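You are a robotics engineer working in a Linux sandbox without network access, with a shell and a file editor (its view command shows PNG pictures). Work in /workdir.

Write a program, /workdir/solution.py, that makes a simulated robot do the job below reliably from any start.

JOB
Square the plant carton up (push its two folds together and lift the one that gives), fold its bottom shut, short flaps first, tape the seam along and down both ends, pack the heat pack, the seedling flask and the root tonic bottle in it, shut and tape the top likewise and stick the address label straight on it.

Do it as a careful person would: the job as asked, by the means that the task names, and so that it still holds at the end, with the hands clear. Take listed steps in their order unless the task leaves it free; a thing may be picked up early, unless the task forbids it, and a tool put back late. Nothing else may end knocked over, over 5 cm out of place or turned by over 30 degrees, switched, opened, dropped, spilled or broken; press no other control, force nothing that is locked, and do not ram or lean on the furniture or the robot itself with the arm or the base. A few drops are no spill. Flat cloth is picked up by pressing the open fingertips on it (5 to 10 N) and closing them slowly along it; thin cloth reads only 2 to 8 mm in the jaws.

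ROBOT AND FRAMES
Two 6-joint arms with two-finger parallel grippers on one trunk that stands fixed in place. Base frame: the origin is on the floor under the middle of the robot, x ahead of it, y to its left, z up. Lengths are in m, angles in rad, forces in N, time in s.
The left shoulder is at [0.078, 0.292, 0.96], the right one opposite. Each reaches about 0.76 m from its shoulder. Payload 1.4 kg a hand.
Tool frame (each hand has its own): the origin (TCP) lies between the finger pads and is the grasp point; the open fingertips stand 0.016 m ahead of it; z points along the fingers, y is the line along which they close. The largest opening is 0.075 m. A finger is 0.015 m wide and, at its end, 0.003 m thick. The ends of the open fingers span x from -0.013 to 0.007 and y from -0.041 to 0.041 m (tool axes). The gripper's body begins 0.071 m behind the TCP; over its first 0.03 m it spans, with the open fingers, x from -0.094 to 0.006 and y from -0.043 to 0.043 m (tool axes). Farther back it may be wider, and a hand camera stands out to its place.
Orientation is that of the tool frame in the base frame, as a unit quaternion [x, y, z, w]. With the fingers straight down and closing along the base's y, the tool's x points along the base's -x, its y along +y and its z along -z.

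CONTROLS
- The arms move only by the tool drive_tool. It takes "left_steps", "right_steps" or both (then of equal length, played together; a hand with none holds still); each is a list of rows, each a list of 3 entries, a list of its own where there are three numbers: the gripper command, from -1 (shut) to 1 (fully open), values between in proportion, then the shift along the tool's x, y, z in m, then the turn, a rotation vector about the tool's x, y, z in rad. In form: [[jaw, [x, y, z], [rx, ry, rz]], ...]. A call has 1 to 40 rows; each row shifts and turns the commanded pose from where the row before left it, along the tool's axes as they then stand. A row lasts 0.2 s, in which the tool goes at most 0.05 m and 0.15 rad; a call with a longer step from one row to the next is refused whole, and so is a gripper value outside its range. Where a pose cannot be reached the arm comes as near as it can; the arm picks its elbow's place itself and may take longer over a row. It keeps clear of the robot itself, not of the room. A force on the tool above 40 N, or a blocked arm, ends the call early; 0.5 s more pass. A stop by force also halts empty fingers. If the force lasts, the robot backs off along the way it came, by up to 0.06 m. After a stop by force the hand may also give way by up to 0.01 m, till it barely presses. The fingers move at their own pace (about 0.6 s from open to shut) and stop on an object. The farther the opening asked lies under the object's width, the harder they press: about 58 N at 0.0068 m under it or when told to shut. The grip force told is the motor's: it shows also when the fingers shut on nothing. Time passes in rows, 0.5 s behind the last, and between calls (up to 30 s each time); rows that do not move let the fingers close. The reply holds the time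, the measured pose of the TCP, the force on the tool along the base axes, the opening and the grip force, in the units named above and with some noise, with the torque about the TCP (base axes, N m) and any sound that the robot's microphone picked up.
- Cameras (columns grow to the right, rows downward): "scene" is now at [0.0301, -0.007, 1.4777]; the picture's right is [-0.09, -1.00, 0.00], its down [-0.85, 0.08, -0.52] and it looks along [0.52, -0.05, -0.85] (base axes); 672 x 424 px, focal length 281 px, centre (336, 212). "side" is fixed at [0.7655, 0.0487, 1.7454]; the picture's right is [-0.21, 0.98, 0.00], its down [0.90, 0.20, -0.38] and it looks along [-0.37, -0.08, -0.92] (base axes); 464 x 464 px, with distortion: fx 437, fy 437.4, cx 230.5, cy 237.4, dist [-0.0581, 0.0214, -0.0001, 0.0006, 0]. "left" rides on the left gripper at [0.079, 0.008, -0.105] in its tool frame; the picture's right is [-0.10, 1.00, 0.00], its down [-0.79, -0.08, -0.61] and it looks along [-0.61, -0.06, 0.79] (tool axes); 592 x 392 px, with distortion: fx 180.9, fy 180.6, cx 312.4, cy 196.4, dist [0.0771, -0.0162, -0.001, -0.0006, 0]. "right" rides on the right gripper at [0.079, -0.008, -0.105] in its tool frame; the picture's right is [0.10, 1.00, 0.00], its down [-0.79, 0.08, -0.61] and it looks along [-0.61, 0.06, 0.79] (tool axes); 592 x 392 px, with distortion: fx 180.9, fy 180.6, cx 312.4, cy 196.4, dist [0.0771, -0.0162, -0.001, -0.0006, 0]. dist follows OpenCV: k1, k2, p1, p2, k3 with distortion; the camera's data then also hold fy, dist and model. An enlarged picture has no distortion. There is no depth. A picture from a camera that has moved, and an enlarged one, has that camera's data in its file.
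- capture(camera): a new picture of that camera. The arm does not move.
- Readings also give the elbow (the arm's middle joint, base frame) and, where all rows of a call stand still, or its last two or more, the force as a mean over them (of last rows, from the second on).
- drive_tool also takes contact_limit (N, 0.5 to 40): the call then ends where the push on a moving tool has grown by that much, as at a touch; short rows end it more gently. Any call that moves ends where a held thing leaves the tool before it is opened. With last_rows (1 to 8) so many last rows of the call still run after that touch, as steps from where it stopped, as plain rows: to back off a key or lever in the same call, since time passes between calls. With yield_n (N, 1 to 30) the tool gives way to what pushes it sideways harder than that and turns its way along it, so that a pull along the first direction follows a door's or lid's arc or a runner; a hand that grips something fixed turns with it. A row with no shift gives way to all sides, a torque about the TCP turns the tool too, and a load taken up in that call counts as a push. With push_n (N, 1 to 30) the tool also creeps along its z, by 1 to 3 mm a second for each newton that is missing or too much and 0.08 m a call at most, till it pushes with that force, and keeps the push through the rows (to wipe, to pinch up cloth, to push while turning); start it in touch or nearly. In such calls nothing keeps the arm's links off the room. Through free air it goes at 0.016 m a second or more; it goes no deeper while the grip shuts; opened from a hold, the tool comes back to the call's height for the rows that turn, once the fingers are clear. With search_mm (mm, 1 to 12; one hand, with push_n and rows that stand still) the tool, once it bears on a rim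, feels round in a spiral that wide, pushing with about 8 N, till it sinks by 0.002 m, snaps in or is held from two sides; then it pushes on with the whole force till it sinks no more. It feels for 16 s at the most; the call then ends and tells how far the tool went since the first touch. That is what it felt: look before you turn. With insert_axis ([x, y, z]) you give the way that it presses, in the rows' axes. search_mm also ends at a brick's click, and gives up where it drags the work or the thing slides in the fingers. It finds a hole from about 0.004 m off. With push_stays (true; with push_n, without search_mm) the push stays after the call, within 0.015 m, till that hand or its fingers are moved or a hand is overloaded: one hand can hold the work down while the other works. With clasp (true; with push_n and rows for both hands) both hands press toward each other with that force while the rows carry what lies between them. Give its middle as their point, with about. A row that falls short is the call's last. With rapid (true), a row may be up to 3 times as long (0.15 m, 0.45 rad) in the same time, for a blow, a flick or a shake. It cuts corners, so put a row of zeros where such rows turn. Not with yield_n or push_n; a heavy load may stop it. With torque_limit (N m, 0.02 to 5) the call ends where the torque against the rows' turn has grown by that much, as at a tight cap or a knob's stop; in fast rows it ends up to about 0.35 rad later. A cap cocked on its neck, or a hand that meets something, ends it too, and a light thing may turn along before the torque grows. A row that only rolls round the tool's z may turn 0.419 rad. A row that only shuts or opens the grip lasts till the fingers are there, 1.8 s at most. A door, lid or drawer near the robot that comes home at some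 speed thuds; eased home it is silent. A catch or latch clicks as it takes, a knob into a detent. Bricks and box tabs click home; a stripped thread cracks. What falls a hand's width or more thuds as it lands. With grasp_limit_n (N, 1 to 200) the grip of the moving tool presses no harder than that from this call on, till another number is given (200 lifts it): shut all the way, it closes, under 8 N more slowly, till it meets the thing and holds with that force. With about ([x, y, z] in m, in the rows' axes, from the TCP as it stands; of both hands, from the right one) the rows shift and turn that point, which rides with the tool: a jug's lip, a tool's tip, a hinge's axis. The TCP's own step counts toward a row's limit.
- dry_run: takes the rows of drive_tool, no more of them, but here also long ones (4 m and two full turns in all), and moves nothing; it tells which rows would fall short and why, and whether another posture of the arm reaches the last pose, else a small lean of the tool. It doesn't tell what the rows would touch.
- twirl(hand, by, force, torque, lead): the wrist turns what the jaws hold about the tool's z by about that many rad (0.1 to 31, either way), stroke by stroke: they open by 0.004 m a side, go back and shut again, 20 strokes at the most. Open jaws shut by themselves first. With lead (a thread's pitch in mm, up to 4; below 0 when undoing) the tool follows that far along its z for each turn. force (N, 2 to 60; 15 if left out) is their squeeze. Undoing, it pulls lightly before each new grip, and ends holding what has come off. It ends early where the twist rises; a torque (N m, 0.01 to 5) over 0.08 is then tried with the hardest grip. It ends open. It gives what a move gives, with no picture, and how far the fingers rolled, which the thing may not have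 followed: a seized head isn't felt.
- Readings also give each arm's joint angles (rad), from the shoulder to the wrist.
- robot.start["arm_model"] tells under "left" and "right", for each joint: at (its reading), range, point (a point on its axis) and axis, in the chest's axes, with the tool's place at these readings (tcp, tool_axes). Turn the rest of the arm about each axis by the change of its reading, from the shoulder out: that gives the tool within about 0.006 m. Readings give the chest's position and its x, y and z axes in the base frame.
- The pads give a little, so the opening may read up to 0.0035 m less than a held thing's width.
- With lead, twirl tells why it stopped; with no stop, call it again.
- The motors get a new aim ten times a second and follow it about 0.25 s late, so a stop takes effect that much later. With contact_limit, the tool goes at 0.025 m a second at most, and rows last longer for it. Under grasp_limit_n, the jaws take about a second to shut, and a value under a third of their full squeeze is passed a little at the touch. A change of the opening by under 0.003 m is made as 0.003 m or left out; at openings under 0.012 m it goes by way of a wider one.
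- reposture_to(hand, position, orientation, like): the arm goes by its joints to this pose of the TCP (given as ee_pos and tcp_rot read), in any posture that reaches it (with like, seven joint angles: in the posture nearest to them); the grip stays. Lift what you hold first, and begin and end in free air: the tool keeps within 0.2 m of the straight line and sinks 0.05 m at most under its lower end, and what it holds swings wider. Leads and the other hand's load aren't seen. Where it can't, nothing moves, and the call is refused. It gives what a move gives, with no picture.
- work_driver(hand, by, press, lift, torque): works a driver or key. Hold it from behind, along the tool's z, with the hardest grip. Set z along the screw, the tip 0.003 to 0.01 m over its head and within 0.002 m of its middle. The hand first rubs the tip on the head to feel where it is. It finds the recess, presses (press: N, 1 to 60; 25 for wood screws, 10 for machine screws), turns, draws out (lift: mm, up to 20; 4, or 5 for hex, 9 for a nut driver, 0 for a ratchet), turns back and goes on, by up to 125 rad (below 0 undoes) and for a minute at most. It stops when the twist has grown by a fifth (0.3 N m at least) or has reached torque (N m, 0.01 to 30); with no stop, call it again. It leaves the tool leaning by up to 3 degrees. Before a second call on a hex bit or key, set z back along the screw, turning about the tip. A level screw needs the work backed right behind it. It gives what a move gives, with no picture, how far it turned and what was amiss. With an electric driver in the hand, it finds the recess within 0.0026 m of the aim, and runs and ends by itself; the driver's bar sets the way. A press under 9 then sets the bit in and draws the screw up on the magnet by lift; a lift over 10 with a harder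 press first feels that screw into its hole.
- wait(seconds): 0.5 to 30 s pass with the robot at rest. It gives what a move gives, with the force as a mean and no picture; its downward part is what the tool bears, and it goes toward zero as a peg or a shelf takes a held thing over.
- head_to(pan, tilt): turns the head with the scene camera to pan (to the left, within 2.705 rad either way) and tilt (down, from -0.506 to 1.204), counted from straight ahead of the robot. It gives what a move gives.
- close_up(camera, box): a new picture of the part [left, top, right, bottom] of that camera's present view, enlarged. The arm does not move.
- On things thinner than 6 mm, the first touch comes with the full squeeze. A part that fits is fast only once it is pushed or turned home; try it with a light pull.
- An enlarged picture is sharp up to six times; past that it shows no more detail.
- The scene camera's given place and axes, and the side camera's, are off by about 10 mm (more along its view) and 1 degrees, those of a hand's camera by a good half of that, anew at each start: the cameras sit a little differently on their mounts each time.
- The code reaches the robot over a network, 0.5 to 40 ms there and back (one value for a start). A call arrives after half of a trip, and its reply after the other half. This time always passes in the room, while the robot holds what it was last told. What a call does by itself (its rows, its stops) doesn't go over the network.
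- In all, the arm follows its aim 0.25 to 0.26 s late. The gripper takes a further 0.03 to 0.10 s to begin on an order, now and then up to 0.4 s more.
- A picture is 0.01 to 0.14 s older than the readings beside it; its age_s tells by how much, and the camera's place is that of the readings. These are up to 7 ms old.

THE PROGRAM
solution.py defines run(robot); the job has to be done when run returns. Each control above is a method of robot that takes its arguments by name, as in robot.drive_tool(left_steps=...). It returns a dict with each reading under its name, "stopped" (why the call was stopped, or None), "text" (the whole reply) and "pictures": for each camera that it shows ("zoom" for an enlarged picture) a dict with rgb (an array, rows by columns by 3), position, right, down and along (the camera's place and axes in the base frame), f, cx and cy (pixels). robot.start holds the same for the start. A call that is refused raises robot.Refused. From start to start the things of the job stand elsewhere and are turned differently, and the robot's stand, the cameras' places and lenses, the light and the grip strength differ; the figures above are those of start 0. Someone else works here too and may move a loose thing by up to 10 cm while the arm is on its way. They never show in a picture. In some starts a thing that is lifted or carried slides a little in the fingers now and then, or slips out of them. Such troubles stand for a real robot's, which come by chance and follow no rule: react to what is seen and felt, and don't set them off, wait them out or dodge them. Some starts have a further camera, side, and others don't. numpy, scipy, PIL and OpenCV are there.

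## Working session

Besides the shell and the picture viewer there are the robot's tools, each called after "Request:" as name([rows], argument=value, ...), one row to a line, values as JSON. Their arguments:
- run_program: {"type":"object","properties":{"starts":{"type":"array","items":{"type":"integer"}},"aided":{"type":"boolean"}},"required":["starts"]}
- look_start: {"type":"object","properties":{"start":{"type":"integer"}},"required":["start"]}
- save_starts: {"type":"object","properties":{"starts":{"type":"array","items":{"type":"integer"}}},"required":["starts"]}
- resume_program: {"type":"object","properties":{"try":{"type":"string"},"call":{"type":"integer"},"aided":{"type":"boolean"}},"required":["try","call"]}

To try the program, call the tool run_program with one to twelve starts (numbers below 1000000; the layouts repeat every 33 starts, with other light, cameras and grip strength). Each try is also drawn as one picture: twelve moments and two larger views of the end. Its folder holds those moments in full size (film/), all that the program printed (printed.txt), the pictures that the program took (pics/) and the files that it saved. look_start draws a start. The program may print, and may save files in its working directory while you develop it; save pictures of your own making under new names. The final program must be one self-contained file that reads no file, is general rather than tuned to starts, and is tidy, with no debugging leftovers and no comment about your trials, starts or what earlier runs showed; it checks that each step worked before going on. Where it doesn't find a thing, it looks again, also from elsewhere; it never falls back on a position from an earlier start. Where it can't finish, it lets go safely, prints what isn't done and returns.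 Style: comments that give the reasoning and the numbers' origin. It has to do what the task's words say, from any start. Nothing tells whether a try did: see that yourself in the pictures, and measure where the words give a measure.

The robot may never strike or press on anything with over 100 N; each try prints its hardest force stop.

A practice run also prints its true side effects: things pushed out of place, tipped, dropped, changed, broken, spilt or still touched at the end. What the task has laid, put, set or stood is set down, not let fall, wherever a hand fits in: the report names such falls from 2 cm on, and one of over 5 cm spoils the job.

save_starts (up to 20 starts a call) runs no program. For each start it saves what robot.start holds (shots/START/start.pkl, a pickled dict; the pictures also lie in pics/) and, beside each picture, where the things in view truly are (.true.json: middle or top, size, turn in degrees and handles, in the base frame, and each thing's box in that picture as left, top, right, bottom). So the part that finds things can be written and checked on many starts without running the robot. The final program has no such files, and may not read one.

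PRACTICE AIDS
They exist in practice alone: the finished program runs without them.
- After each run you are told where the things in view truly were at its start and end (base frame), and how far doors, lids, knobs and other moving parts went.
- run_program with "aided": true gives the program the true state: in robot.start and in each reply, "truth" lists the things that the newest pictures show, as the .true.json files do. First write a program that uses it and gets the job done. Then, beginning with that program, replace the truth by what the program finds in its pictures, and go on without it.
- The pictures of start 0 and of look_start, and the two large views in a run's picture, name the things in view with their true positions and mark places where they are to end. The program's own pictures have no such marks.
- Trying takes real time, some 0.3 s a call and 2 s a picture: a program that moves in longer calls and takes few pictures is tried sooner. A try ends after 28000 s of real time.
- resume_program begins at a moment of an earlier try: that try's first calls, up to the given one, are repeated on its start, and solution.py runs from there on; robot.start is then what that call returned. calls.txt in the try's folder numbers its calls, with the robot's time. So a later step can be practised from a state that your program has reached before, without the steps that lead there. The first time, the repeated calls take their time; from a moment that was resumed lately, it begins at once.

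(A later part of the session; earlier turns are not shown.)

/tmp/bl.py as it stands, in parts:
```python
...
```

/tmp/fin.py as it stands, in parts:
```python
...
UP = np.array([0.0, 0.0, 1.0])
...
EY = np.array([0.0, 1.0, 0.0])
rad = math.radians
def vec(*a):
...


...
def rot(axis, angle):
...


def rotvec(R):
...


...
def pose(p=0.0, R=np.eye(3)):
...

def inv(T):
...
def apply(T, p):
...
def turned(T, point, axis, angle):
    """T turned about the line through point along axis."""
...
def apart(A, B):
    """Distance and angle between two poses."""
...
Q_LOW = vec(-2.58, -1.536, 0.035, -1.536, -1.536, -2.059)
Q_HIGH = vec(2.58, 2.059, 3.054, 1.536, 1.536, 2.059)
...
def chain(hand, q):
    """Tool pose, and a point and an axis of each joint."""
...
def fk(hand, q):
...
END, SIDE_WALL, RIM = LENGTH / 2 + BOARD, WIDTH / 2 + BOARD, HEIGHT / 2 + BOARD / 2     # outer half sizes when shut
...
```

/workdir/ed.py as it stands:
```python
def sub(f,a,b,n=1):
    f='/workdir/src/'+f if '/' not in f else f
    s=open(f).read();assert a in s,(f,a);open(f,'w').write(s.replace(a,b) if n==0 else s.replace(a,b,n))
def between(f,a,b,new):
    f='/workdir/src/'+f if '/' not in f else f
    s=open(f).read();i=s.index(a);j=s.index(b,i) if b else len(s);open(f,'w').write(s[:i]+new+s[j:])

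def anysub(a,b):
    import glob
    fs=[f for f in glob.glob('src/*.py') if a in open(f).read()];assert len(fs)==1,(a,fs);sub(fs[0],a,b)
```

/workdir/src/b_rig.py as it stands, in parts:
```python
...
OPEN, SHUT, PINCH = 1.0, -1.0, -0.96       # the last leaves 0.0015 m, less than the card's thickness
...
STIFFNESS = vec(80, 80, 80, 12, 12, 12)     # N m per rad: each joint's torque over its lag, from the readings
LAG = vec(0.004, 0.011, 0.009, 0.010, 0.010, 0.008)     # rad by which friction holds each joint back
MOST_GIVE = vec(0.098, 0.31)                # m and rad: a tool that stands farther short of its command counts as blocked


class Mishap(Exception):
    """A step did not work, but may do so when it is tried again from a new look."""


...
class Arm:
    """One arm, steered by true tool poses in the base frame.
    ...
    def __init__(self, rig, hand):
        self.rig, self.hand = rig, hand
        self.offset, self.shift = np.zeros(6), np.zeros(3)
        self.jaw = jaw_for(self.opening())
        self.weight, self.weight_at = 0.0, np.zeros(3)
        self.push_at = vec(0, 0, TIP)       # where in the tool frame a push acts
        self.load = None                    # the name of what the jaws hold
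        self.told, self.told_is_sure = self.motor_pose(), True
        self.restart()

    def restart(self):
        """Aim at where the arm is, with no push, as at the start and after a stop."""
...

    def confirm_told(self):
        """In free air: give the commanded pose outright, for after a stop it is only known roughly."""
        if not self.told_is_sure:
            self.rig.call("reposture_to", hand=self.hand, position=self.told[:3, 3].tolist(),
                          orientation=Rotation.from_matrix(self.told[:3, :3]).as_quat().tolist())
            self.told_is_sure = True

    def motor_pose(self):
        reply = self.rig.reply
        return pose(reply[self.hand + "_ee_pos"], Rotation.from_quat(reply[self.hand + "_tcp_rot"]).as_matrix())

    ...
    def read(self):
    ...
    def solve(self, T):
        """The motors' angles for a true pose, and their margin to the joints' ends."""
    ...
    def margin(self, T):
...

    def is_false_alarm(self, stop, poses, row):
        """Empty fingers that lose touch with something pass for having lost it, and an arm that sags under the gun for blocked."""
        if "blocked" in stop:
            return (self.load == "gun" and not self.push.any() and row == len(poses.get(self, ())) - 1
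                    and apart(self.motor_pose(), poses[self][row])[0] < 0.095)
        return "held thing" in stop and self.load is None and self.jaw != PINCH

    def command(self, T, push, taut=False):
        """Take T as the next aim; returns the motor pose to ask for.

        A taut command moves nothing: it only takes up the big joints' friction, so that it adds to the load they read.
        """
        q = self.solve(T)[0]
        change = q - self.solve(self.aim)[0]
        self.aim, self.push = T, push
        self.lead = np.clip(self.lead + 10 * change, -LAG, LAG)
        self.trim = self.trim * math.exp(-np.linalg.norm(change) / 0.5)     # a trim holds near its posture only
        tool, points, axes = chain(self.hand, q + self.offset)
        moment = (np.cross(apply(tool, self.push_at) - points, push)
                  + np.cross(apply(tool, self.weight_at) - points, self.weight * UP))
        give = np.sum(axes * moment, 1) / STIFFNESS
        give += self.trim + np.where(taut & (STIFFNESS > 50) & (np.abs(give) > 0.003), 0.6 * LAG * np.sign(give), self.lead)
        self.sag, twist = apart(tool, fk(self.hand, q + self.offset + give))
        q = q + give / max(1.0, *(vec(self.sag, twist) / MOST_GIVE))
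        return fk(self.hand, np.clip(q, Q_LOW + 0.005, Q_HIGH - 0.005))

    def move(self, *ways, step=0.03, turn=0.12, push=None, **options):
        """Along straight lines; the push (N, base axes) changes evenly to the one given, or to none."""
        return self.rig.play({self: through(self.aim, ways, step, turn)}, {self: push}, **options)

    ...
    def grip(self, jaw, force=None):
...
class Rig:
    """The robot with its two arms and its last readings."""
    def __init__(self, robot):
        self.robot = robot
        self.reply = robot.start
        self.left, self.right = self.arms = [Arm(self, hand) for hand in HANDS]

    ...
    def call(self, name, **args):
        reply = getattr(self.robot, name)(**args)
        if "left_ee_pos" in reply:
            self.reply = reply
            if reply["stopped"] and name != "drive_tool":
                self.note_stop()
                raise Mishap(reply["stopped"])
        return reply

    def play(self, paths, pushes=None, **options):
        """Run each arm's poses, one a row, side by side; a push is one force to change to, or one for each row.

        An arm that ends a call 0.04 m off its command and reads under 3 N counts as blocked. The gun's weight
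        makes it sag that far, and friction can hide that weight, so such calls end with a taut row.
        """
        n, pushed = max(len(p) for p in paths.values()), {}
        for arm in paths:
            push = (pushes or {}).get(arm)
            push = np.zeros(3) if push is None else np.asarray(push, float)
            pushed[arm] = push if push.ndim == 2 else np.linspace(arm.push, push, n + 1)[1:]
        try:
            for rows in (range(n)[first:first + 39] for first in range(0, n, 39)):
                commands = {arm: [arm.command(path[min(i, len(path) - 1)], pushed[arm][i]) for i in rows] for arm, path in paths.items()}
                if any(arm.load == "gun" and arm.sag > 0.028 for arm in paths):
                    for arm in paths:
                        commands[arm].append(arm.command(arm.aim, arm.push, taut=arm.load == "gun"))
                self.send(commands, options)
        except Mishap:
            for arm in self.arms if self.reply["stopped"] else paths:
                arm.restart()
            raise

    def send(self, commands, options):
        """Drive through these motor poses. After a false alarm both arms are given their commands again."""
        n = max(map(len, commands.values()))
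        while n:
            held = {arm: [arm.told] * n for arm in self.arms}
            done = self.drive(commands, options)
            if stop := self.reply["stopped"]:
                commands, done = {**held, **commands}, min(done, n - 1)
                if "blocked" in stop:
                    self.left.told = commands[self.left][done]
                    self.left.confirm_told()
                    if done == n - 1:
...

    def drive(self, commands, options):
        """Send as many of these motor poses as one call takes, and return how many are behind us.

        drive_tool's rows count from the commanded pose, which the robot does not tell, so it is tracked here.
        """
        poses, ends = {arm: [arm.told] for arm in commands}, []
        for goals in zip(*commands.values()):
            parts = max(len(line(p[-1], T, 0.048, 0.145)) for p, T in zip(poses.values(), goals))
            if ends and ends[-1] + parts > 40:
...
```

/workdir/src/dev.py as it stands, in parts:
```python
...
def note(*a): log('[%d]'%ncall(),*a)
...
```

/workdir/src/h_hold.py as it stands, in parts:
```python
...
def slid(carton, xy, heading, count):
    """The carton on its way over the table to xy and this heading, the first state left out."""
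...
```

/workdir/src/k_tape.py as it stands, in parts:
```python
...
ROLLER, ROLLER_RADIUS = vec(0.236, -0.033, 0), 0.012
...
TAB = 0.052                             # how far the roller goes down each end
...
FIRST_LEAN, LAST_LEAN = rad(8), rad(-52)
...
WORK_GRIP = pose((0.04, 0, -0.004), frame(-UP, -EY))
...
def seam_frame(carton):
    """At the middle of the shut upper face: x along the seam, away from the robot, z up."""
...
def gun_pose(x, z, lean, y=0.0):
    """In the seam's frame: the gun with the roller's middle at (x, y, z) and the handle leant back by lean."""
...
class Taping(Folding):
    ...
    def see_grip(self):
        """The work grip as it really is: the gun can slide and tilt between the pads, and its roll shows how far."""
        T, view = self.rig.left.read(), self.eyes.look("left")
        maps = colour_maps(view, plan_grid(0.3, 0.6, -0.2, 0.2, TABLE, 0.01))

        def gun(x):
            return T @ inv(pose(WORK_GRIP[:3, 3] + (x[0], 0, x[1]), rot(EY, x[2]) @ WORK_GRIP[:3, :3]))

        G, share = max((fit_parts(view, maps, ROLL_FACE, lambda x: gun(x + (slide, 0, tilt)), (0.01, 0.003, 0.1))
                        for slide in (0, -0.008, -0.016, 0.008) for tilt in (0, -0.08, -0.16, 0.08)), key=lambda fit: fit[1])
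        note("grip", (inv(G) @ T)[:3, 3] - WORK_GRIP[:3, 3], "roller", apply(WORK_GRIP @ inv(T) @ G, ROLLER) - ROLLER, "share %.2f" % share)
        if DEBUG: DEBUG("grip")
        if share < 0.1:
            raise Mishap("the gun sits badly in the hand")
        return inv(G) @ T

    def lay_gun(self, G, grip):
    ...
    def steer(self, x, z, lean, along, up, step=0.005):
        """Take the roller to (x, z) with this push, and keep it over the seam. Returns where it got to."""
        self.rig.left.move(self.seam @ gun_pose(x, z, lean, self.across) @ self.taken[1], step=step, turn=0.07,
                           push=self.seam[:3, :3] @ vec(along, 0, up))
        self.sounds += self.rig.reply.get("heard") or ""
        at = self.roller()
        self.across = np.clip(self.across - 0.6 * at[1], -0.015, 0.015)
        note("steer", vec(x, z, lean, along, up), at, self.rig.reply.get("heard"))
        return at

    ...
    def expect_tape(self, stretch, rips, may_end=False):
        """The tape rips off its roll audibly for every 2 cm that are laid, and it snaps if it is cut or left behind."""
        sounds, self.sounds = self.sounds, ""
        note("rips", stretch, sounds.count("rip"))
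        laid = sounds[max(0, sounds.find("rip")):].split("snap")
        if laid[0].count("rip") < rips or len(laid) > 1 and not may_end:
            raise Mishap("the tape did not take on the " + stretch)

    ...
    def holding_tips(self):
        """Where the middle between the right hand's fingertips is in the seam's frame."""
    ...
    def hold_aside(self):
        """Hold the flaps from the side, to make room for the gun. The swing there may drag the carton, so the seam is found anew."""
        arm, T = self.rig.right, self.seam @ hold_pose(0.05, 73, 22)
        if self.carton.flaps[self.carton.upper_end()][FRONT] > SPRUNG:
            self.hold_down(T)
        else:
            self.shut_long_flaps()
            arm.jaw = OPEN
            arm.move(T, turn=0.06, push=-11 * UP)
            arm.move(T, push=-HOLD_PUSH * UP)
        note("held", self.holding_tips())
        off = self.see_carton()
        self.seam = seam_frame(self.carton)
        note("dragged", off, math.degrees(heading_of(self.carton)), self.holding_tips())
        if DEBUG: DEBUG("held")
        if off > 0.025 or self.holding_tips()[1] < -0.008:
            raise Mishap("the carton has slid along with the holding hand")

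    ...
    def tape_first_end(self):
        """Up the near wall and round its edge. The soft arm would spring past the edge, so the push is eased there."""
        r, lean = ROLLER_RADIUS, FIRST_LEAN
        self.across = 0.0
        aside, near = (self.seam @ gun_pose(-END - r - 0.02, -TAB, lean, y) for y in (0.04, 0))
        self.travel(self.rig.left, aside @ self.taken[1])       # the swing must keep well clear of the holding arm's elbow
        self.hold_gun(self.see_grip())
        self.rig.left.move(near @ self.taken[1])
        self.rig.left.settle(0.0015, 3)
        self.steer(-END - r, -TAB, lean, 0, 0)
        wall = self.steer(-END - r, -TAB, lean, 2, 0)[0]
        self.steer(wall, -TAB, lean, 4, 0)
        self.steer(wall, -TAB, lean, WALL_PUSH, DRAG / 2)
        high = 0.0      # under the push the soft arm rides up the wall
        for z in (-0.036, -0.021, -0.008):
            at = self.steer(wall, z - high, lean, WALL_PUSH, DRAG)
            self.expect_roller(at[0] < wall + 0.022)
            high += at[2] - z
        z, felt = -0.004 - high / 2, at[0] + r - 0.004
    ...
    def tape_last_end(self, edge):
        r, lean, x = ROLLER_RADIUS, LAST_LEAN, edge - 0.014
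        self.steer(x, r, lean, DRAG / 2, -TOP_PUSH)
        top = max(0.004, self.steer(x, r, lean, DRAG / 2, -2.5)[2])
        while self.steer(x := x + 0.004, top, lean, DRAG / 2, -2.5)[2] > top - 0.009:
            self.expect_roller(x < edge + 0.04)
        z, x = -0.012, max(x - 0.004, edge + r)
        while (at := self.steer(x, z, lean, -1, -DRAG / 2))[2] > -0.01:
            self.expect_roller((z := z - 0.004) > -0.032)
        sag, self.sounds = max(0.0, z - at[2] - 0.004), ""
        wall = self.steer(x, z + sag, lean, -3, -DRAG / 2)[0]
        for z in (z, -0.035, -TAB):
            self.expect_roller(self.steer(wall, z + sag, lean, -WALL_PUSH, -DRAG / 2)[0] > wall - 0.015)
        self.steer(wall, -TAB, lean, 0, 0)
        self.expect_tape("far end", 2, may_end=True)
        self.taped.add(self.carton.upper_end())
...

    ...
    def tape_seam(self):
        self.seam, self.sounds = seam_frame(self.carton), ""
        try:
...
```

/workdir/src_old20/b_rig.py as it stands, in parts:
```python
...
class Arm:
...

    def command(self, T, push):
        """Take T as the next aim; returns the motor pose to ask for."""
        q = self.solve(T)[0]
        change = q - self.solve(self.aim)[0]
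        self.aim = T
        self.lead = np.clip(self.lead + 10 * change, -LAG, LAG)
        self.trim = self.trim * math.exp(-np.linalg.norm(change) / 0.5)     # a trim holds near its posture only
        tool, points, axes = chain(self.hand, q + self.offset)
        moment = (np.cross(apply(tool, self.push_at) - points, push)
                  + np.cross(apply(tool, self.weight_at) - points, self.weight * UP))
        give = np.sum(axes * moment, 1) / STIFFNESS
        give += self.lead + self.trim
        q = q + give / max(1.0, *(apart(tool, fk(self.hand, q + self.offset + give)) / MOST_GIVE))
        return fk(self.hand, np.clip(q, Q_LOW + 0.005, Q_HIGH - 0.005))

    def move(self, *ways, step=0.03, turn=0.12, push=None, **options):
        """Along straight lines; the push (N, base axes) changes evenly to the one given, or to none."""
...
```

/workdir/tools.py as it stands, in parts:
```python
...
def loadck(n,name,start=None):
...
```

```bash
cd /workdir && python3 - <<'E'
exec(open('ed.py').read())
between('b_rig.py','    def command(self, T, push, taut','    def move(self, *ways','''    def command(self, T, push):
        """Take T as the next aim; returns the motor pose to ask for."""
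        q = self.solve(T)[0]
        change = q - self.solve(self.aim)[0]
        self.aim, self.push = T, push
        self.lead = np.clip(self.lead + 10 * change, -LAG, LAG)
        self.trim = self.trim * math.exp(-np.linalg.norm(change) / 0.5)     # a trim holds near its posture only
        tool, points, axes = chain(self.hand, q + self.offset)
        moment = (np.cross(apply(tool, self.push_at) - points, push)
                  + np.cross(apply(tool, self.weight_at) - points, self.weight * UP))
        give = np.sum(axes * moment, 1) / STIFFNESS + self.lead + self.trim
        self.sag, twist = apart(tool, fk(self.hand, q + self.offset + give))
        q = q + give / max(1.0, *(vec(self.sag, twist) / MOST_GIVE))
        return fk(self.hand, np.clip(q, Q_LOW + 0.005, Q_HIGH - 0.005))

''')
between('b_rig.py','    def play(self, paths','    def drive(self','''    def play(self, paths, pushes=None, **options):
        """Run each arm's poses, one a row, side by side; a push is one force to change to, or one for each row."""
        n, commands = max(len(p) for p in paths.values()), {}
        for arm, path in paths.items():
            push = (pushes or {}).get(arm)
            push = np.zeros(3) if push is None else np.asarray(push, float)
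            pushed = push if push.ndim == 2 else np.linspace(arm.push, push, n + 1)[1:]
            commands[arm] = [arm.command(path[min(i, len(path) - 1)], pushed[i]) for i in range(n)]
        try:
            if list(paths) == [self.left] and self.left.load == "gun" and self.left.is_stiff and self.left.sag > SAG:
                for T in commands[self.left][::-2][::-1]:
                    self.left.go_to(T)
            else:
                self.send(commands, options)
        except Mishap:
            for arm in self.arms if self.reply["stopped"] else paths:
                arm.restart()
            raise

    def send(self, commands, options):
        """Drive through these motor poses. After a false alarm both arms are given their commands again."""
        n = max(map(len, commands.values()))
        while n:
            held = {arm: [arm.told] * n for arm in self.arms}
            done = self.drive(commands, options)
            if "blocked" in (stop := self.reply["stopped"] or ""):
                for arm, poses in {**held, **commands}.items():
                    arm.is_stiff |= arm.hand in stop
                    arm.go_to(poses[done - 1])
            elif stop:
                commands, done = {**held, **commands}, min(done, n - 1)
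            commands, n = {arm: c[done:] for arm, c in commands.items()}, n - done

''')
between('b_rig.py','    def is_false_alarm','    def command(self','''    def is_false_alarm(self, stop, poses, row):
        """Empty fingers that lose touch with something pass for having lost it, and an arm that sags as planned for blocked."""
        if "blocked" in stop:
            return (self.sag > SAG and "outside" not in stop and row == len(poses.get(self, ())) - 1
                    and apart(self.motor_pose(), poses[self][row])[0] < self.sag + 0.05)
        return "held thing" in stop and self.load is None and self.jaw != PINCH

''')
between('b_rig.py','    def confirm_told','    def motor_pose','''    def go_to(self, T):
        """Give the commanded motor pose outright."""
        self.told, self.told_is_sure = T, True
        self.rig.call("reposture_to", hand=self.hand, position=T[:3, 3].tolist(), orientation=Rotation.from_matrix(T[:3, :3]).as_quat().tolist())

    def confirm_told(self):
        """After a stop the commanded pose is only known roughly."""
        if not self.told_is_sure:
            self.go_to(self.told)

''')
sub('b_rig.py','''        self.load = None                    # the name of what the jaws hold
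''','''        self.load = None                    # the name of what the jaws hold
        self.is_stiff = False               # whether its friction has been seen to hide a load
''')
sub('b_rig.py','''counts as blocked

''','''counts as blocked
# So does one that ends drive_tool's rows 0.04 m short while friction hides its load. Such an arm then
# carries the gun by short steps of reposture_to, wherever the planned sag (m) comes near to that.
SAG = 0.028

''')
sub('b_rig.py','''        self.reply = robot.start
''','''        self.reply, self.sounds = robot.start, ""
''')
sub('b_rig.py','''            self.reply = reply
            if reply''','''            self.reply = reply
            self.sounds += reply.get("heard") or ""
            if reply''')
sub('k_tape.py','''        self.sounds += self.rig.reply.get("heard") or ""
''','')
sub('k_tape.py','''at, self.rig.reply.get("heard"))''','''at, self.rig.reply.get("heard"), self.rig.sounds.count("rip"))''')
sub('k_tape.py','sounds, self.sounds = self.sounds, ""','sounds, self.rig.sounds = self.rig.sounds, ""')
sub('k_tape.py','sag, self.sounds = max','sag, self.rig.sounds = max')
sub('k_tape.py','self.seam, self.sounds = seam_frame(self.carton), ""','self.seam = seam_frame(self.carton)')
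sub('k_tape.py','''        self.steer(-END - r, -TAB, lean, 0, 0)
''','''        self.rig.sounds = ""
        self.steer(-END - r, -TAB, lean, 0, 0)
''')
sub('k_tape.py','''        if off > 0.025 or self.holding_tips()[1] < -0.008:
''','''        reach = self.rig.left.margin(self.seam @ gun_pose(END + ROLLER_RADIUS, 0, LAST_LEAN) @ WORK_GRIP)
        if off > 0.042 or reach < 0.01 or self.holding_tips()[1] < -0.008:
''')
sub('k_tape.py','''        note("dragged", off, math''','''        note("dragged", off, self.rig.left.margin(self.seam @ gun_pose(END + ROLLER_RADIUS, 0, LAST_LEAN) @ WORK_GRIP), math''')
E
grep -n "sounds\|heard" src/*.py | cut -c1-140; grep -n "def restore" -A22 src/dev.py | head -50; grep -n "Unpick" -B3 -A14 src/dev.py | head -60
```

```text
src/b_rig.py:182:        self.reply, self.sounds = robot.start, ""
src/b_rig.py:192:            self.sounds += reply.get("heard") or ""
src/k_tape.py:140:        note("steer", vec(x, z, lean, along, up), at, self.rig.reply.get("heard"), self.rig.sounds.count("rip"))
src/k_tape.py:149:        sounds, self.rig.sounds = self.rig.sounds, ""
src/k_tape.py:150:        note("rips", stretch, sounds.count("rip"))
src/k_tape.py:151:        laid = sounds[max(0, sounds.find("rip")):].split("snap")
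src/k_tape.py:227:        self.rig.sounds = ""
src/k_tape.py:271:        sag, self.rig.sounds = max(0.0, z - at[2] - 0.004), ""
66-        if isinstance(o,type) and globals().get(o.__name__) is o and o.__name__ in _OWN: return 'c:'+o.__name__
67-        if isinstance(o,np.ndarray) and o.ndim==3 and o.dtype==np.uint8: return 'img'
68-def _load(b,robot):
69:    class U(pickle.Unpickler):
70-        def persistent_load(self,k): return robot if k=='robot' else None if k=='img' else globals()[k[2:]]
71-    return U(io.BytesIO(b)).load()
72-def ckpt(w,name):
73-    reply=w.rig.reply;w.rig.reply={k:v for k,v in reply.items() if k not in('pictures','arm_model','truth','text')}
74-    f=io.BytesIO();_P(f,4).dump(w.__dict__);w.rig.reply=reply
75-    pickle.dump((ncall(),f.getvalue()),open('ck_%s.pkl'%name,'wb'))
76-    log('CKPT',name,ncall())
77-_OWN=('Carton','Thing','Room','Rig','Arm','Eyes','View','Job')
78-def run(robot):
79-    global _N0
80-    w=Job.__new__(Job) if 'Job' in globals() else W()
81-    if _STATE:
82-        w.lost=None
83-        _N0,b=pickle.loads(_STATE);w.__dict__.update(_load(b,robot))
```

```bash
cd /workdir && python3 - <<'E'
exec(open('ed.py').read())
sub('b_rig.py','''        self.sag, twist = apart(tool, fk(self.hand, q + self.offset + give))
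        q = q + give / max(1.0, *(vec(self.sag, twist) / MOST_GIVE))
''','''        sag = apart(tool, fk(self.hand, q + self.offset + give))
        self.sag, q = max(self.sag, sag[0]), q + give / max(1.0, *(sag / MOST_GIVE))
''')
sub('b_rig.py','''            commands[arm] = [arm.command(path''','''            arm.sag = 0.0
            commands[arm] = [arm.command(path''')
sub('dev.py','        w.lost=None\n','        w.lost=None;Arm.is_stiff=False;Arm.sag=0.0;Rig.sounds=""\n')
E
./md 140 249 7 1 ""
```

```text
resume try runs/140_start249 call 491
```

Request:
resume_program(try="runs/140_start249", call=491)

```text
start 249: the program ran to its end; ended at 966 s after 130 calls; force stops 0; side effects: none; picture: runs/145_start249/film.png
truly, at the start (base frame, m): heat pack middle [0.587, 0.308, 0.751], turned -7.0 degrees; plant carton inside top [0.426, 0.137, 0.818], turned -100.0 degrees; seedling flask middle [0.386, 0.306, 0.779], turned 151.0 degrees; root tonic bottle middle [0.68, 0.108, 0.781], turned -26.0 degrees; address label middle [0.424, -0.217, 0.815], turned -93.0 degrees; plant carton left bottom flap middle [0.392, 0.179, 0.748], turned to 0.0 degrees (shut 90.0, open 0.0); plant carton front bottom flap middle [0.382, 0.146, 0.742], turned to 0.0 degrees (shut 90.0, open 0.0); label feeder middle [0.45, -0.219, 0.777], turned -93.0 degrees; plant carton left wall middle [0.481, 0.163, 0.748], turned to 2.0 degrees (shut 90.0, open 0.0); pot deck middle [0.518, -0.545, 0.754], turned -2.0 degrees; green tape gun middle [0.499, 0.428, 0.769], turned -2.0 degrees; plant carton back bottom flap middle [0.355, -0.002, 0.751], turned to 0.0 degrees (shut 90.0, open 0.0); plant carton left top flap middle [0.569, 0.147, 0.748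], turned to 0.0 degrees (shut 90.0, open 0.0); plant carton right bottom flap middle [0.352, -0.037, 0.744], turned to -0.0 degrees (shut 90.0, open 0.0); plant carton front top flap middle [0.567, 0.111, 0.742], turned to 0.0 degrees (shut 90.0, open 0.0); plant carton back wall middle [0.447, -0.019, 0.751], turned to 178.0 degrees (shut 90.0, open 0.0)
truly, at the end (base frame, m): plant carton middle [0.409, 0.11, 0.871], turned -152.0 degrees; heat pack middle [0.555, 0.43, 0.751], turned 15.0 degrees; plant carton inside top [0.445, 0.042, 0.921], turned -152.0 degrees; seedling flask middle [0.338, 0.431, 0.779], turned 178.0 degrees; root tonic bottle middle [0.438, 0.429, 0.781], turned 16.0 degrees; address label middle [0.424, -0.217, 0.815], turned -93.0 degrees; green tape gun middle [0.239, 0.682, 0.769], turned -18.0 degrees; pot deck middle [0.518, -0.545, 0.754], turned -2.0 degrees; parts block middle [0.408, -0.77, 0.748], turned -90.0 degrees; level float middle [0.408, -0.813, 0.789], turned -90.0 degrees; level tube middle [0.408, -0.862, 0.78], turned -90.0 degrees; label feeder middle [0.45, -0.219, 0.777], turned -93.0 degrees
truly, parts that move: plant carton left bottom flap turns from 90 (shut) to 0 (open) degrees: 0 at the start, 0 to 90.9 on the way, 90.9 at the end; plant carton front bottom flap turns from 90 (shut) to 0 (open) degrees: 0 at the start, 0 to 90.4 on the way, 90.3 at the end; plant carton left wall turns from 90 (shut) to 0 (open) degrees: 2 at the start, 2 to 90.2 on the way, 90.2 at the end; plant carton back bottom flap turns from 90 (shut) to 0 (open) degrees: 0 at the start, 0 to 90.4 on the way, 90.4 at the end; plant carton left top flap turns from 90 (shut) to 0 (open) degrees: 0 at the start, 0 to 0 on the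 way, 0 at the end; plant carton right bottom flap turns from 90 (shut) to 0 (open) degrees: -0 at the start, -0 to 90.9 on the way, 90.8 at the end; plant carton front top flap turns from 90 (shut) to 0 (open) degrees: 0 at the start, -0.7 to 1.8 on the way, 1.6 at the end; plant carton back wall turns from 90 (shut) to 0 (open) degrees: 178 at the start, 89.8 to 178 on the way, 89.9 at the end
```

```bash
cd /workdir && grep -E "MISHAP|!!|rips|dragged|Trace|Error|slide|steer" runs/145_start249/log.txt | cut -c1-120 | head -50
```

```text
[523] dragged 0.008653826527835085 0.3243959054990536 27.859436692696235 [ 0.0461  0.0072 -0.0046]
  !! call 525 drive_tool stopped in row 5 (left hand): the arm was blocked; the commanded pose is now the measured one [
[534] steer [-0.1255 -0.052   0.1396  0.      0.    ] [-0.1235  0.0006 -0.0513] None 0
[535] steer [-0.1255 -0.052   0.1396  2.      0.    ] [-0.1203  0.0008 -0.0529] None 0
[536] steer [-0.1203 -0.052   0.1396  4.      0.    ] [-0.1184  0.     -0.0531] rip 1
[537] steer [-0.1203 -0.052   0.1396  5.7     0.55  ] [-0.1162  0.     -0.0527] None 1
[539] steer [-0.1203 -0.036   0.1396  5.7     1.1   ] [-0.1165 -0.0014 -0.0358] None 1
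[541] steer [-0.1203 -0.0212  0.1396  5.7     1.1   ] [-0.1167 -0.0011 -0.0206] None 2
[543] steer [-0.1203 -0.0086  0.1396  5.7     1.1   ] [-0.1162  0.0013 -0.0083] rip 3
[544] steer [-0.1203 -0.0042  0.1396  2.      1.1   ] [-0.1188 -0.0008 -0.003 ] None 3
[545] steer [-0.1188 -0.0002  0.1396  2.      1.1   ] [-0.1178 -0.0005  0.002 ] None 3
[546] steer [-0.1188  0.0038  0.1396  2.      1.1   ] [-0.109  -0.0038  0.013 ] None 3
[549] steer [-0.0968  0.0038  0.1396  0.55    1.1   ] [-0.0871 -0.0004  0.0155] None 3
[550] steer [-0.0968  0.012   0.1396  0.55   -1.5   ] [-0.0902  0.0049  0.0146] rip 4
[551] steer [-0.0968  0.012   0.1396  0.55   -4.    ] [-0.0922  0.0001  0.0128] None 4
[552] steer [-0.0968  0.012   0.1396  0.55   -8.    ] [-0.0949  0.0003  0.0105] None 4
[556] steer [-0.0658  0.012   0.1396  0.55   -8.    ] [-0.0681 -0.0021  0.0105] rip 6
[556] rips near end 6
[565] steer [-0.038   0.012  -0.0698  0.55   -8.    ] [-0.0373  0.0006  0.0099] rip 2
[570] steer [-0.0066  0.012  -0.2793  0.55   -8.    ] [-0.0072  0.0003  0.0094] None 3
[571] steer [ 0.0248  0.012  -0.4887  0.55   -8.    ] [0.0258 0.0002 0.0086] rip, rip 5
[572] steer [ 0.0562  0.012  -0.6981  0.55   -8.    ] [0.0523 0.0027 0.007 ] rip 6
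[573] steer [ 0.0876  0.012  -0.9076  0.55   -8.    ] [0.0861 0.0007 0.0071] rip 7
[573] rips top 7
[582] steer [ 0.1036  0.012  -0.9076  0.55   -8.    ] [0.102  0.0002 0.0069] rip 1
[583] steer [ 0.1036  0.012  -0.9076  0.55   -2.5   ] [0.1023 0.0009 0.0096] None 1
[584] steer [ 0.1076  0.0096 -0.9076  0.55   -2.5   ] [ 0.1093 -0.0001  0.0093] None 1
[585] steer [ 0.1116  0.0096 -0.9076  0.55   -2.5   ] [ 0.117  -0.0003  0.0076] None 1
[586] steer [ 0.1156  0.0096 -0.9076  0.55   -2.5   ] [ 0.1278 -0.0001 -0.0028] None 1
[587] steer [ 0.1296 -0.012  -0.9076 -1.     -0.55  ] [ 0.1301 -0.0016 -0.0165] None 1
[588] steer [ 0.1296 -0.0115 -0.9076 -3.     -0.55  ] [ 0.1263 -0.0017 -0.0152] None 0
[589] steer [ 0.1263 -0.0115 -0.9076 -5.7    -0.55  ] [ 0.1237 -0.0029 -0.023 ] rip 1
[592] steer [ 0.1263 -0.0345 -0.9076 -5.7    -0.55  ] [ 0.1234  0.0004 -0.0504] None 2
[594] steer [ 0.1263 -0.0515 -0.9076 -5.7    -0.55  ] [ 0.1232  0.0005 -0.0593] None 2
[595] steer [ 0.1263 -0.052  -0.9076  0.      0.    ] [ 0.1284  0.0022 -0.0659] None 2
[595] rips far end 2
[596] steer [ 0.1463 -0.042  -0.733   0.      0.    ] [ 0.1473  0.0022 -0.0525] None 0
[602] steer [ 0.1513  0.06   -0.4363  0.      0.    ] [ 0.1543 -0.0011  0.051 ] snap 0
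```

```bash
cd /workdir
./md 140 247 7 1 ""
```

```text
resume try runs/140_start247 call 365
```

Request:
resume_program(try="runs/140_start247", call=365)

```text
start 247: the program ran to its end; ended at 814 s after 110 calls; force stops 0; side effects: none; picture: runs/146_start247/film.png
truly, at the start (base frame, m): heat pack middle [0.571, 0.357, 0.751], turned -161.0 degrees; plant carton inside top [0.358, 0.151, 0.818], turned -95.0 degrees; seedling flask middle [0.329, 0.319, 0.779], turned -82.0 degrees; root tonic bottle middle [0.602, 0.172, 0.781], turned -155.0 degrees; address label middle [0.463, -0.21, 0.815], turned -90.0 degrees; plant carton back bottom flap middle [0.301, 0.006, 0.751], turned to 0.0 degrees (shut 90.0, open 0.0); plant carton left bottom flap middle [0.321, 0.19, 0.748], turned to 0.0 degrees (shut 90.0, open 0.0); plant carton back wall middle [0.395, -0.002, 0.751], turned to 178.0 degrees (shut 90.0, open 0.0); plant carton front bottom flap middle [0.314, 0.155, 0.742], turned to 0.0 degrees (shut 90.0, open 0.0); plant carton left wall middle [0.41, 0.182, 0.748], turned to 2.0 degrees (shut 90.0, open 0.0); plant carton back top flap middle [0.488, -0.01, 0.751], turned to 0.0 degrees (shut 90.0, open 0.0); plant carton left top flap middle [0.5, 0.174, 0.748], turned to 0.0 degrees (shut 90.0, open 0.0); plant carton front top flap middle [0.501, 0.139, 0.742], turned to 0.0 degrees (shut 90.0, open 0.0); label feeder middle [0.489, -0.21, 0.777], turned -90.0 degrees; green tape gun middle [0.457, 0.479, 0.769], turned 2.0 degrees
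truly, at the end (base frame, m): plant carton middle [0.38, 0.106, 0.871], turned -152.0 degrees; heat pack middle [0.548, 0.49, 0.751], turned -158.0 degrees; plant carton inside top [0.416, 0.038, 0.921], turned -152.0 degrees; seedling flask middle [0.29, 0.494, 0.779], turned -42.0 degrees; root tonic bottle middle [0.374, 0.494, 0.781], turned -113.0 degrees; address label middle [0.463, -0.21, 0.815], turned -90.0 degrees; green tape gun middle [0.184, 0.736, 0.769], turned -15.0 degrees; parts block middle [0.358, -0.72, 0.748], turned -90.0 degrees; level float middle [0.358, -0.763, 0.789], turned -90.0 degrees; pot deck middle [0.468, -0.495, 0.754], turned -2.0 degrees; level tube middle [0.358, -0.812, 0.78], turned -90.0 degrees; watering trough middle [0.538, -0.74, 0.771], turned -90.0 degrees
truly, parts that move: plant carton back bottom flap turns from 90 (shut) to 0 (open) degrees: 0 at the start, -25.4 to 90.5 on the way, 90.5 at the end; plant carton left bottom flap turns from 90 (shut) to 0 (open) degrees: 0 at the start, 0 to 156.2 on the way, 94.2 at the end; plant carton back wall turns from 90 (shut) to 0 (open) degrees: 178 at the start, 45 to 178 on the way, 89.1 at the end; plant carton front bottom flap turns from 90 (shut) to 0 (open) degrees: 0 at the start, -1.4 to 90.6 on the way, 90.5 at the end; plant carton left wall turns from 90 (shut) to 0 (open) degrees: 2 at the start, 2 to 135 on the way, 90.9 at the end; plant carton back top flap turns from 90 (shut) to 0 (open) degrees: 0 at the start, 0 to 4.5 on the way, 0.8 at the end; plant carton left top flap turns from 90 (shut) to 0 (open) degrees: 0 at the start, 0 to 0 on the way, 0 at the end; plant carton front top flap turns from 90 (shut) to 0 (open) degrees: 0 at the start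, -0.7 to 1.6 on the way, 0.4 at the end
```

```bash
cd /workdir && grep -E "MISHAP|!!|rips|dragged|Trace|Error|slide" runs/146_start247/log.txt | cut -c1-120 | head -30; python3 /tmp/tf.py 146
```

```text
[365] slide [0.42  0.045] 0.47123889803846897 0.02
[407] dragged 0.013605664672142415 0.22878486579323065 28.145915590261648 [ 0.0442  0.009  -0.0015]
[427] rips near end 6
[436] rips top 7
[453] rips far end 2
146 247  7 [436] r..         110,  1   124,-33   133, 15r  122,-25   125,-32r  135,-40   143,-35  
```

```bash
cd /workdir && grep -E "^\[(43[3-9]|44[0-9]|45[0-9])\] (steer|grip)" runs/146_start247/log.txt | cut -c1-120;  python3 /tmp/bl.py 146 247 443 455 left | grep -v " 0 d " | cut -c1-150; ./tl 146 247 443 455 | cut -c1-110
```

```text
[433] steer [-0.0101  0.012  -0.2793  0.55   -8.    ] [-0.0127 -0.      0.0085] rip, rip 3
[434] steer [ 0.0213  0.012  -0.4887  0.55   -8.    ] [0.0194 0.0018 0.0083] rip, rip 5
[435] steer [ 0.0527  0.012  -0.6981  0.55   -8.    ] [0.0494 0.0023 0.0083] rip 6
[436] steer [ 0.0841  0.012  -0.9076  0.55   -8.    ] [ 0.082  -0.0016  0.0087] rip 7
[437] grip [-0.0056  0.     -0.0085] roller [ 0.006  -0.     -0.0045] share 0.27
[444] steer [ 0.1001  0.012  -0.9076  0.55   -8.    ] [ 0.1065 -0.0039  0.0086] rip 1
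[445] steer [ 0.1001  0.012  -0.9076  0.55   -2.5   ] [ 0.1025 -0.0004  0.0104] None 1
[446] steer [ 0.1041  0.0104 -0.9076  0.55   -2.5   ] [ 0.1079 -0.0011  0.0108] None 1
[447] steer [ 0.1081  0.0104 -0.9076  0.55   -2.5   ] [0.1104 0.0009 0.0013] None 1
[448] steer [ 0.1261 -0.012  -0.9076 -1.     -0.55  ] [ 0.1241  0.0047 -0.0328] None 1
[449] steer [ 0.1261  0.0048 -0.9076 -3.     -0.55  ] [ 0.1326 -0.0039  0.015 ] rip 1
[450] steer [ 0.1326  0.0048 -0.9076 -5.7    -0.55  ] [ 0.1218  0.0049 -0.0248] None 1
[451] steer [ 0.1326 -0.0182 -0.9076 -5.7    -0.55  ] [ 0.1248 -0.0003 -0.0321] rip 2
[452] steer [ 0.1326 -0.0352 -0.9076 -5.7    -0.55  ] [ 0.1347 -0.0064 -0.0395] None 2
[453] steer [ 0.1326 -0.052  -0.9076  0.      0.    ] [ 0.1427 -0.002  -0.0346] None 2
[454] steer [ 0.1526 -0.042  -0.733   0.      0.    ] [ 0.1507  0.0033 -0.0479] None 0
[455] steer [ 0.1576  0.06   -0.4363  0.      0.    ] [0.1551 0.004  0.0466] None 0
444 drive 4 d 0.022 a 0.06 dq [ 0.01  0.04 -0.02 -0.03  0.01  0.06] q [-0.    1.03  0.59  0.19 -1.19 -0.6 ] t 768.4 
445 drive 1 d 0.019 a 0.07 dq [ 0.01 -0.01 -0.03 -0.03 -0.01 -0.  ] q [ 0.    1.02  0.63  0.17 -1.19 -0.62] t 769.3 
446 drive 1 d 0.009 a 0.03 dq [ 0.01  0.02 -0.04 -0.02 -0.01 -0.01] q [ 0.    1.05  0.57  0.21 -1.19 -0.61] t 770.0 
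447 drive 1 d 0.019 a 0.06 dq [ 0.01  0.02 -0.07 -0.02 -0.02 -0.02] q [ 0.01  1.1   0.5   0.26 -1.19 -0.6 ] t 770.8 
448 drive 6 d 0.037 a 0.04 dq [ 0.   -0.01 -0.06 -0.02 -0.03 -0.1 ] q [ 0.02  1.26  0.3   0.32 -1.22 -0.57] t 772.8 
449 drive 4 d 0.020 a 0.20 dq [-0.01  0.05 -0.09  0.07 -0.07 -0.15] q [ 0.02  1.14  0.33  0.3  -1.18 -0.56] t 774.1 
450 drive 2 d 0.051 a 0.20 dq [-0.02 -0.01 -0.08  0.07 -0.11 -0.17] q [ 0.02  1.23  0.32  0.34 -1.2  -0.57] t 775.1 
451 drive 5 d 0.041 a 0.19 dq [-0.03  0.01 -0.07  0.05 -0.09 -0.16] q [ 0.02  1.26  0.31  0.29 -1.2  -0.59] t 776.7 
452 drive 4 d 0.034 a 0.23 dq [-0.02  0.04 -0.1   0.09 -0.1  -0.16] q [ 0.02  1.26  0.34  0.23 -1.19 -0.59] t 778.0 
453 drive 4 d 0.003 a 0.06 dq [ 0.01  0.05 -0.07 -0.01 -0.03 -0.09] q [ 0.03  1.26  0.31  0.23 -1.22 -0.57] t 779.4 
454 drive 7 d 0.035 a 0.06 dq [-0.    0.   -0.1  -0.   -0.02 -0.05] q [ 0.02  1.13  0.51  0.26 -1.17 -0.4 ] t 781.4 
455 drive 12 d 0.043 a 0.08 dq [ 0.    0.   -0.12  0.01 -0.02 -0.04] q [-0.04  0.92  0.36  0.61 -1.09 -0.1 ] t 784.3 
443  r1 0.383 0.002 0.933 F[-1,0,17] o75 
444  l4 0.655 0.134 1.079 F[15,0,7] o22  rip
445  l1 0.653 0.137 1.077 F[16,0,0] o22 
446  l1 0.656 0.138 1.080 F[12,-1,4] o22 
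447  l1 0.661 0.141 1.067 F[10,-1,-1] o22 
448  l6 0.672 0.148 1.034 F[2,0,-5] o22 
449  l4 0.665 0.146 1.095 F[-5,2,-5] o22  rip
450  l2 0.671 0.148 1.041 F[12,1,-7] o22 
451  l5 0.675 0.147 1.034 F[8,2,-6] o22  rip
452  l4 0.681 0.147 1.031 F[-5,3,-4] o22 
453  l4 0.678 0.151 1.043 F[-7,0,-1] o22 
454  l7 0.673 0.150 1.039 F[-5,0,-6] o22 
455  l12 0.626 0.125 1.159 F[4,-1,-4] o22 
```

```bash
cd /workdir && cat > /tmp/k21.py <<'E'
exec(open('tools.py').read())
w=loadck(140,'7',247);L,R=w.rig.arms
c=slid(w.carton,vec(0.433,0.04),rad(28),2)[-1];S=seam_frame(c)
for tilt in (0,-0.03,-0.066,-0.1,0.05):
    g=pose(WORK_GRIP[:3,3]+(-0.0067,0,-0.0068),rot(EY,tilt)@WORK_GRIP[:3,:3])
    out=[]
    for rel in (0,0.04,0.07,0.1):
        T=S@gun_pose(0.127,-0.02,LAST_LEAN)@turned(g,ROLLER,EY,rel);out.append('%.2f/%.2f'%(L.solve(T)[0][2],L.margin(T)))
    print(tilt,(apply(WORK_GRIP@inv(g),ROLLER)-ROLLER).round(4),out)
E
python3 /tmp/k21.py; grep -h " grip " runs/140_*/log.txt | awk '{gsub(/[\[\]]/," ");print $5,$9}' | awk '{printf "%.2f ", ($2+$1)/0.2}'
```

```text
0 [0.0067 0.     0.0068] ['0.78/0.15', '0.91/0.25', '1.00/0.33', '1.07/0.40']
-0.03 [0.0069 0.     0.0007] ['0.69/0.09', '0.85/0.20', '0.94/0.28', '1.03/0.35']
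-0.066 [ 0.007   0.     -0.0066] ['0.54/0.02', '0.75/0.13', '0.87/0.21', '0.96/0.29']
-0.1 [ 0.0068  0.     -0.0135] ['0.24/-0.05', '0.64/0.06', '0.78/0.15', '0.89/0.23']
0.05 [0.0059 0.     0.0169] ['0.89/0.24', '1.01/0.33', '1.08/0.41', '1.15/0.48']
-0.01 -0.03 0.02 -0.03 -0.03 0.02 0.01 0.01 -0.02 0.00 0.02 -0.00 0.00 -0.05 0.01 0.00 -0.00 0.01 0.00 0.01 -0.01 -0.10 -0.11 -0.10 -0.23 -0.21 -0.22 -0.04 -0.04 -0.02 -0.17 -0.17 -0.17 -0.03 -0.02 0.02 -0.01 -0.03 0.01 -0.01 -0.01 0.04 -0.02 -0.01 0.01 -0.02 -0.03 -0.02 -0.01 -0.04 -0.02 -0.01 0.00 -0.00 0.02 -0.07 -0.12 -0.06 -0.03 -0.02 0.00 -0.15 -0.17 -0.17 -0.02 -0.01 -0.04 -0.04 -0.04 -0.00 -0.04 -0.04 -0.04 -0.03 -0.04 -0.04 -0.02 -0.01 -0.04 -0.03 -0.03 -0.03 -0.04 0.01 -0.01 -0.01 0.02 0.00 0.02 -0.01 0.01 0.01 -0.02 -0.03 -0.01 -0.02 -0.02 0.02 
```

```bash
cd /workdir && python3 - <<'E'
exec(open('ed.py').read())
sub('k_tape.py','''        """The work grip as it really is: the gun can slide and tilt between the pads, and its roll shows how far."""
''','''        """The work grip as it really is: the gun can slide and tilt between the pads, and its roll shows how far.

        A little droop is left as it is, for to right it would cost the arm its reach at the far end.
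        """
''')
sub('k_tape.py','''        return inv(G) @ T
''','''        grip = inv(G) @ T
        return turned(grip, ROLLER, EY, np.clip(rotvec(WORK_GRIP[:3, :3] @ grip[:3, :3].T)[1], 0, 0.08))
''')
E
./md 140 247 7 1 ""
```

```text
resume try runs/140_start247 call 365
```

Request:
resume_program(try="runs/140_start247", call=365)

```text
start 247: the program ran to its end; ended at 817 s after 114 calls; force stops 0; side effects: none; picture: runs/147_start247/film.png
truly, at the start (base frame, m): heat pack middle [0.571, 0.357, 0.751], turned -161.0 degrees; plant carton inside top [0.358, 0.151, 0.818], turned -95.0 degrees; seedling flask middle [0.329, 0.319, 0.779], turned -82.0 degrees; root tonic bottle middle [0.602, 0.172, 0.781], turned -155.0 degrees; address label middle [0.463, -0.21, 0.815], turned -90.0 degrees; plant carton back bottom flap middle [0.301, 0.006, 0.751], turned to 0.0 degrees (shut 90.0, open 0.0); plant carton left bottom flap middle [0.321, 0.19, 0.748], turned to 0.0 degrees (shut 90.0, open 0.0); plant carton back wall middle [0.395, -0.002, 0.751], turned to 178.0 degrees (shut 90.0, open 0.0); plant carton front bottom flap middle [0.314, 0.155, 0.742], turned to 0.0 degrees (shut 90.0, open 0.0); plant carton left wall middle [0.41, 0.182, 0.748], turned to 2.0 degrees (shut 90.0, open 0.0); plant carton back top flap middle [0.488, -0.01, 0.751], turned to 0.0 degrees (shut 90.0, open 0.0); plant carton left top flap middle [0.5, 0.174, 0.748], turned to 0.0 degrees (shut 90.0, open 0.0); plant carton front top flap middle [0.501, 0.139, 0.742], turned to 0.0 degrees (shut 90.0, open 0.0); label feeder middle [0.489, -0.21, 0.777], turned -90.0 degrees; green tape gun middle [0.457, 0.479, 0.769], turned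 2.0 degrees
truly, at the end (base frame, m): plant carton middle [0.384, 0.103, 0.871], turned -154.0 degrees; heat pack middle [0.548, 0.49, 0.751], turned -158.0 degrees; plant carton inside top [0.418, 0.034, 0.921], turned -154.0 degrees; seedling flask middle [0.29, 0.494, 0.779], turned -42.0 degrees; root tonic bottle middle [0.374, 0.494, 0.781], turned -113.0 degrees; address label middle [0.463, -0.21, 0.815], turned -90.0 degrees; green tape gun middle [0.193, 0.728, 0.769], turned -15.0 degrees; parts block middle [0.358, -0.72, 0.748], turned -90.0 degrees; level float middle [0.358, -0.763, 0.789], turned -90.0 degrees; pot deck middle [0.468, -0.495, 0.754], turned -2.0 degrees; level tube middle [0.358, -0.812, 0.78], turned -90.0 degrees; watering trough middle [0.538, -0.74, 0.771], turned -90.0 degrees
truly, parts that move: plant carton back bottom flap turns from 90 (shut) to 0 (open) degrees: 0 at the start, 0 to 90.5 on the way, 90.5 at the end; plant carton left bottom flap turns from 90 (shut) to 0 (open) degrees: 0 at the start, 0 to 93.8 on the way, 93.7 at the end; plant carton back wall turns from 90 (shut) to 0 (open) degrees: 178 at the start, 89.7 to 178 on the way, 89.8 at the end; plant carton front bottom flap turns from 90 (shut) to 0 (open) degrees: 0 at the start, 0 to 90.6 on the way, 90.5 at the end; plant carton left wall turns from 90 (shut) to 0 (open) degrees: 2 at the start, 2 to 2 on the way, 2 at the end; plant carton back top flap turns from 90 (shut) to 0 (open) degrees: 0 at the start, -0.3 to 3.2 on the way, -0.2 at the end; plant carton left top flap turns from 90 (shut) to 0 (open) degrees: 0 at the start, 0 to 0 on the way, 0 at the end; plant carton front top flap turns from 90 (shut) to 0 (open) degrees: 0 at the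 start, -0.3 to 3.2 on the way, 1.2 at the end
```

```bash
cd /workdir && grep -E "MISHAP|!!|rips|dragged|Trace|Error|slide| grip" runs/147_start247/log.txt | cut -c1-120 | head -30; python3 /tmp/tf.py 147; python3 /tmp/tp.py 147; grep -n "see_grip" src/*.py
```

```text
[365] slide [0.42  0.045] 0.47123889803846897 0.02
[409] dragged 0.011146822579095716 0.0552902367461261 24.994647717042117 [ 0.0438  0.0111 -0.0019]
[412] grip [-0.0051  0.     -0.0098] roller [0.0055 0.     0.0018] share 0.28
[430] rips near end 5
[431] grip [-0.0041  0.     -0.0105] roller [ 0.0046 -0.     -0.0001] share 0.27
[439] rips top 8
[440] grip [-0.0032  0.     -0.0102] roller [ 0.0035 -0.      0.0049] share 0.31
[458] rips far end 3
147 247  7 [439] r.....      125, -6   128,-19   126,-18r  125,-15   122,-28r  121,-50r  126,-55  
147 247  7 417 g   6   2 x -130 -128 -127 -126 -125 -125 -125 -117 z -45 -28 -22  -8   8 0101|0000101
src/k_tape.py:72:    def see_grip(self):
src/k_tape.py:228:        self.hold_gun(self.see_grip())
src/k_tape.py:252:        self.see_grip()
src/k_tape.py:263:        self.see_grip()
```

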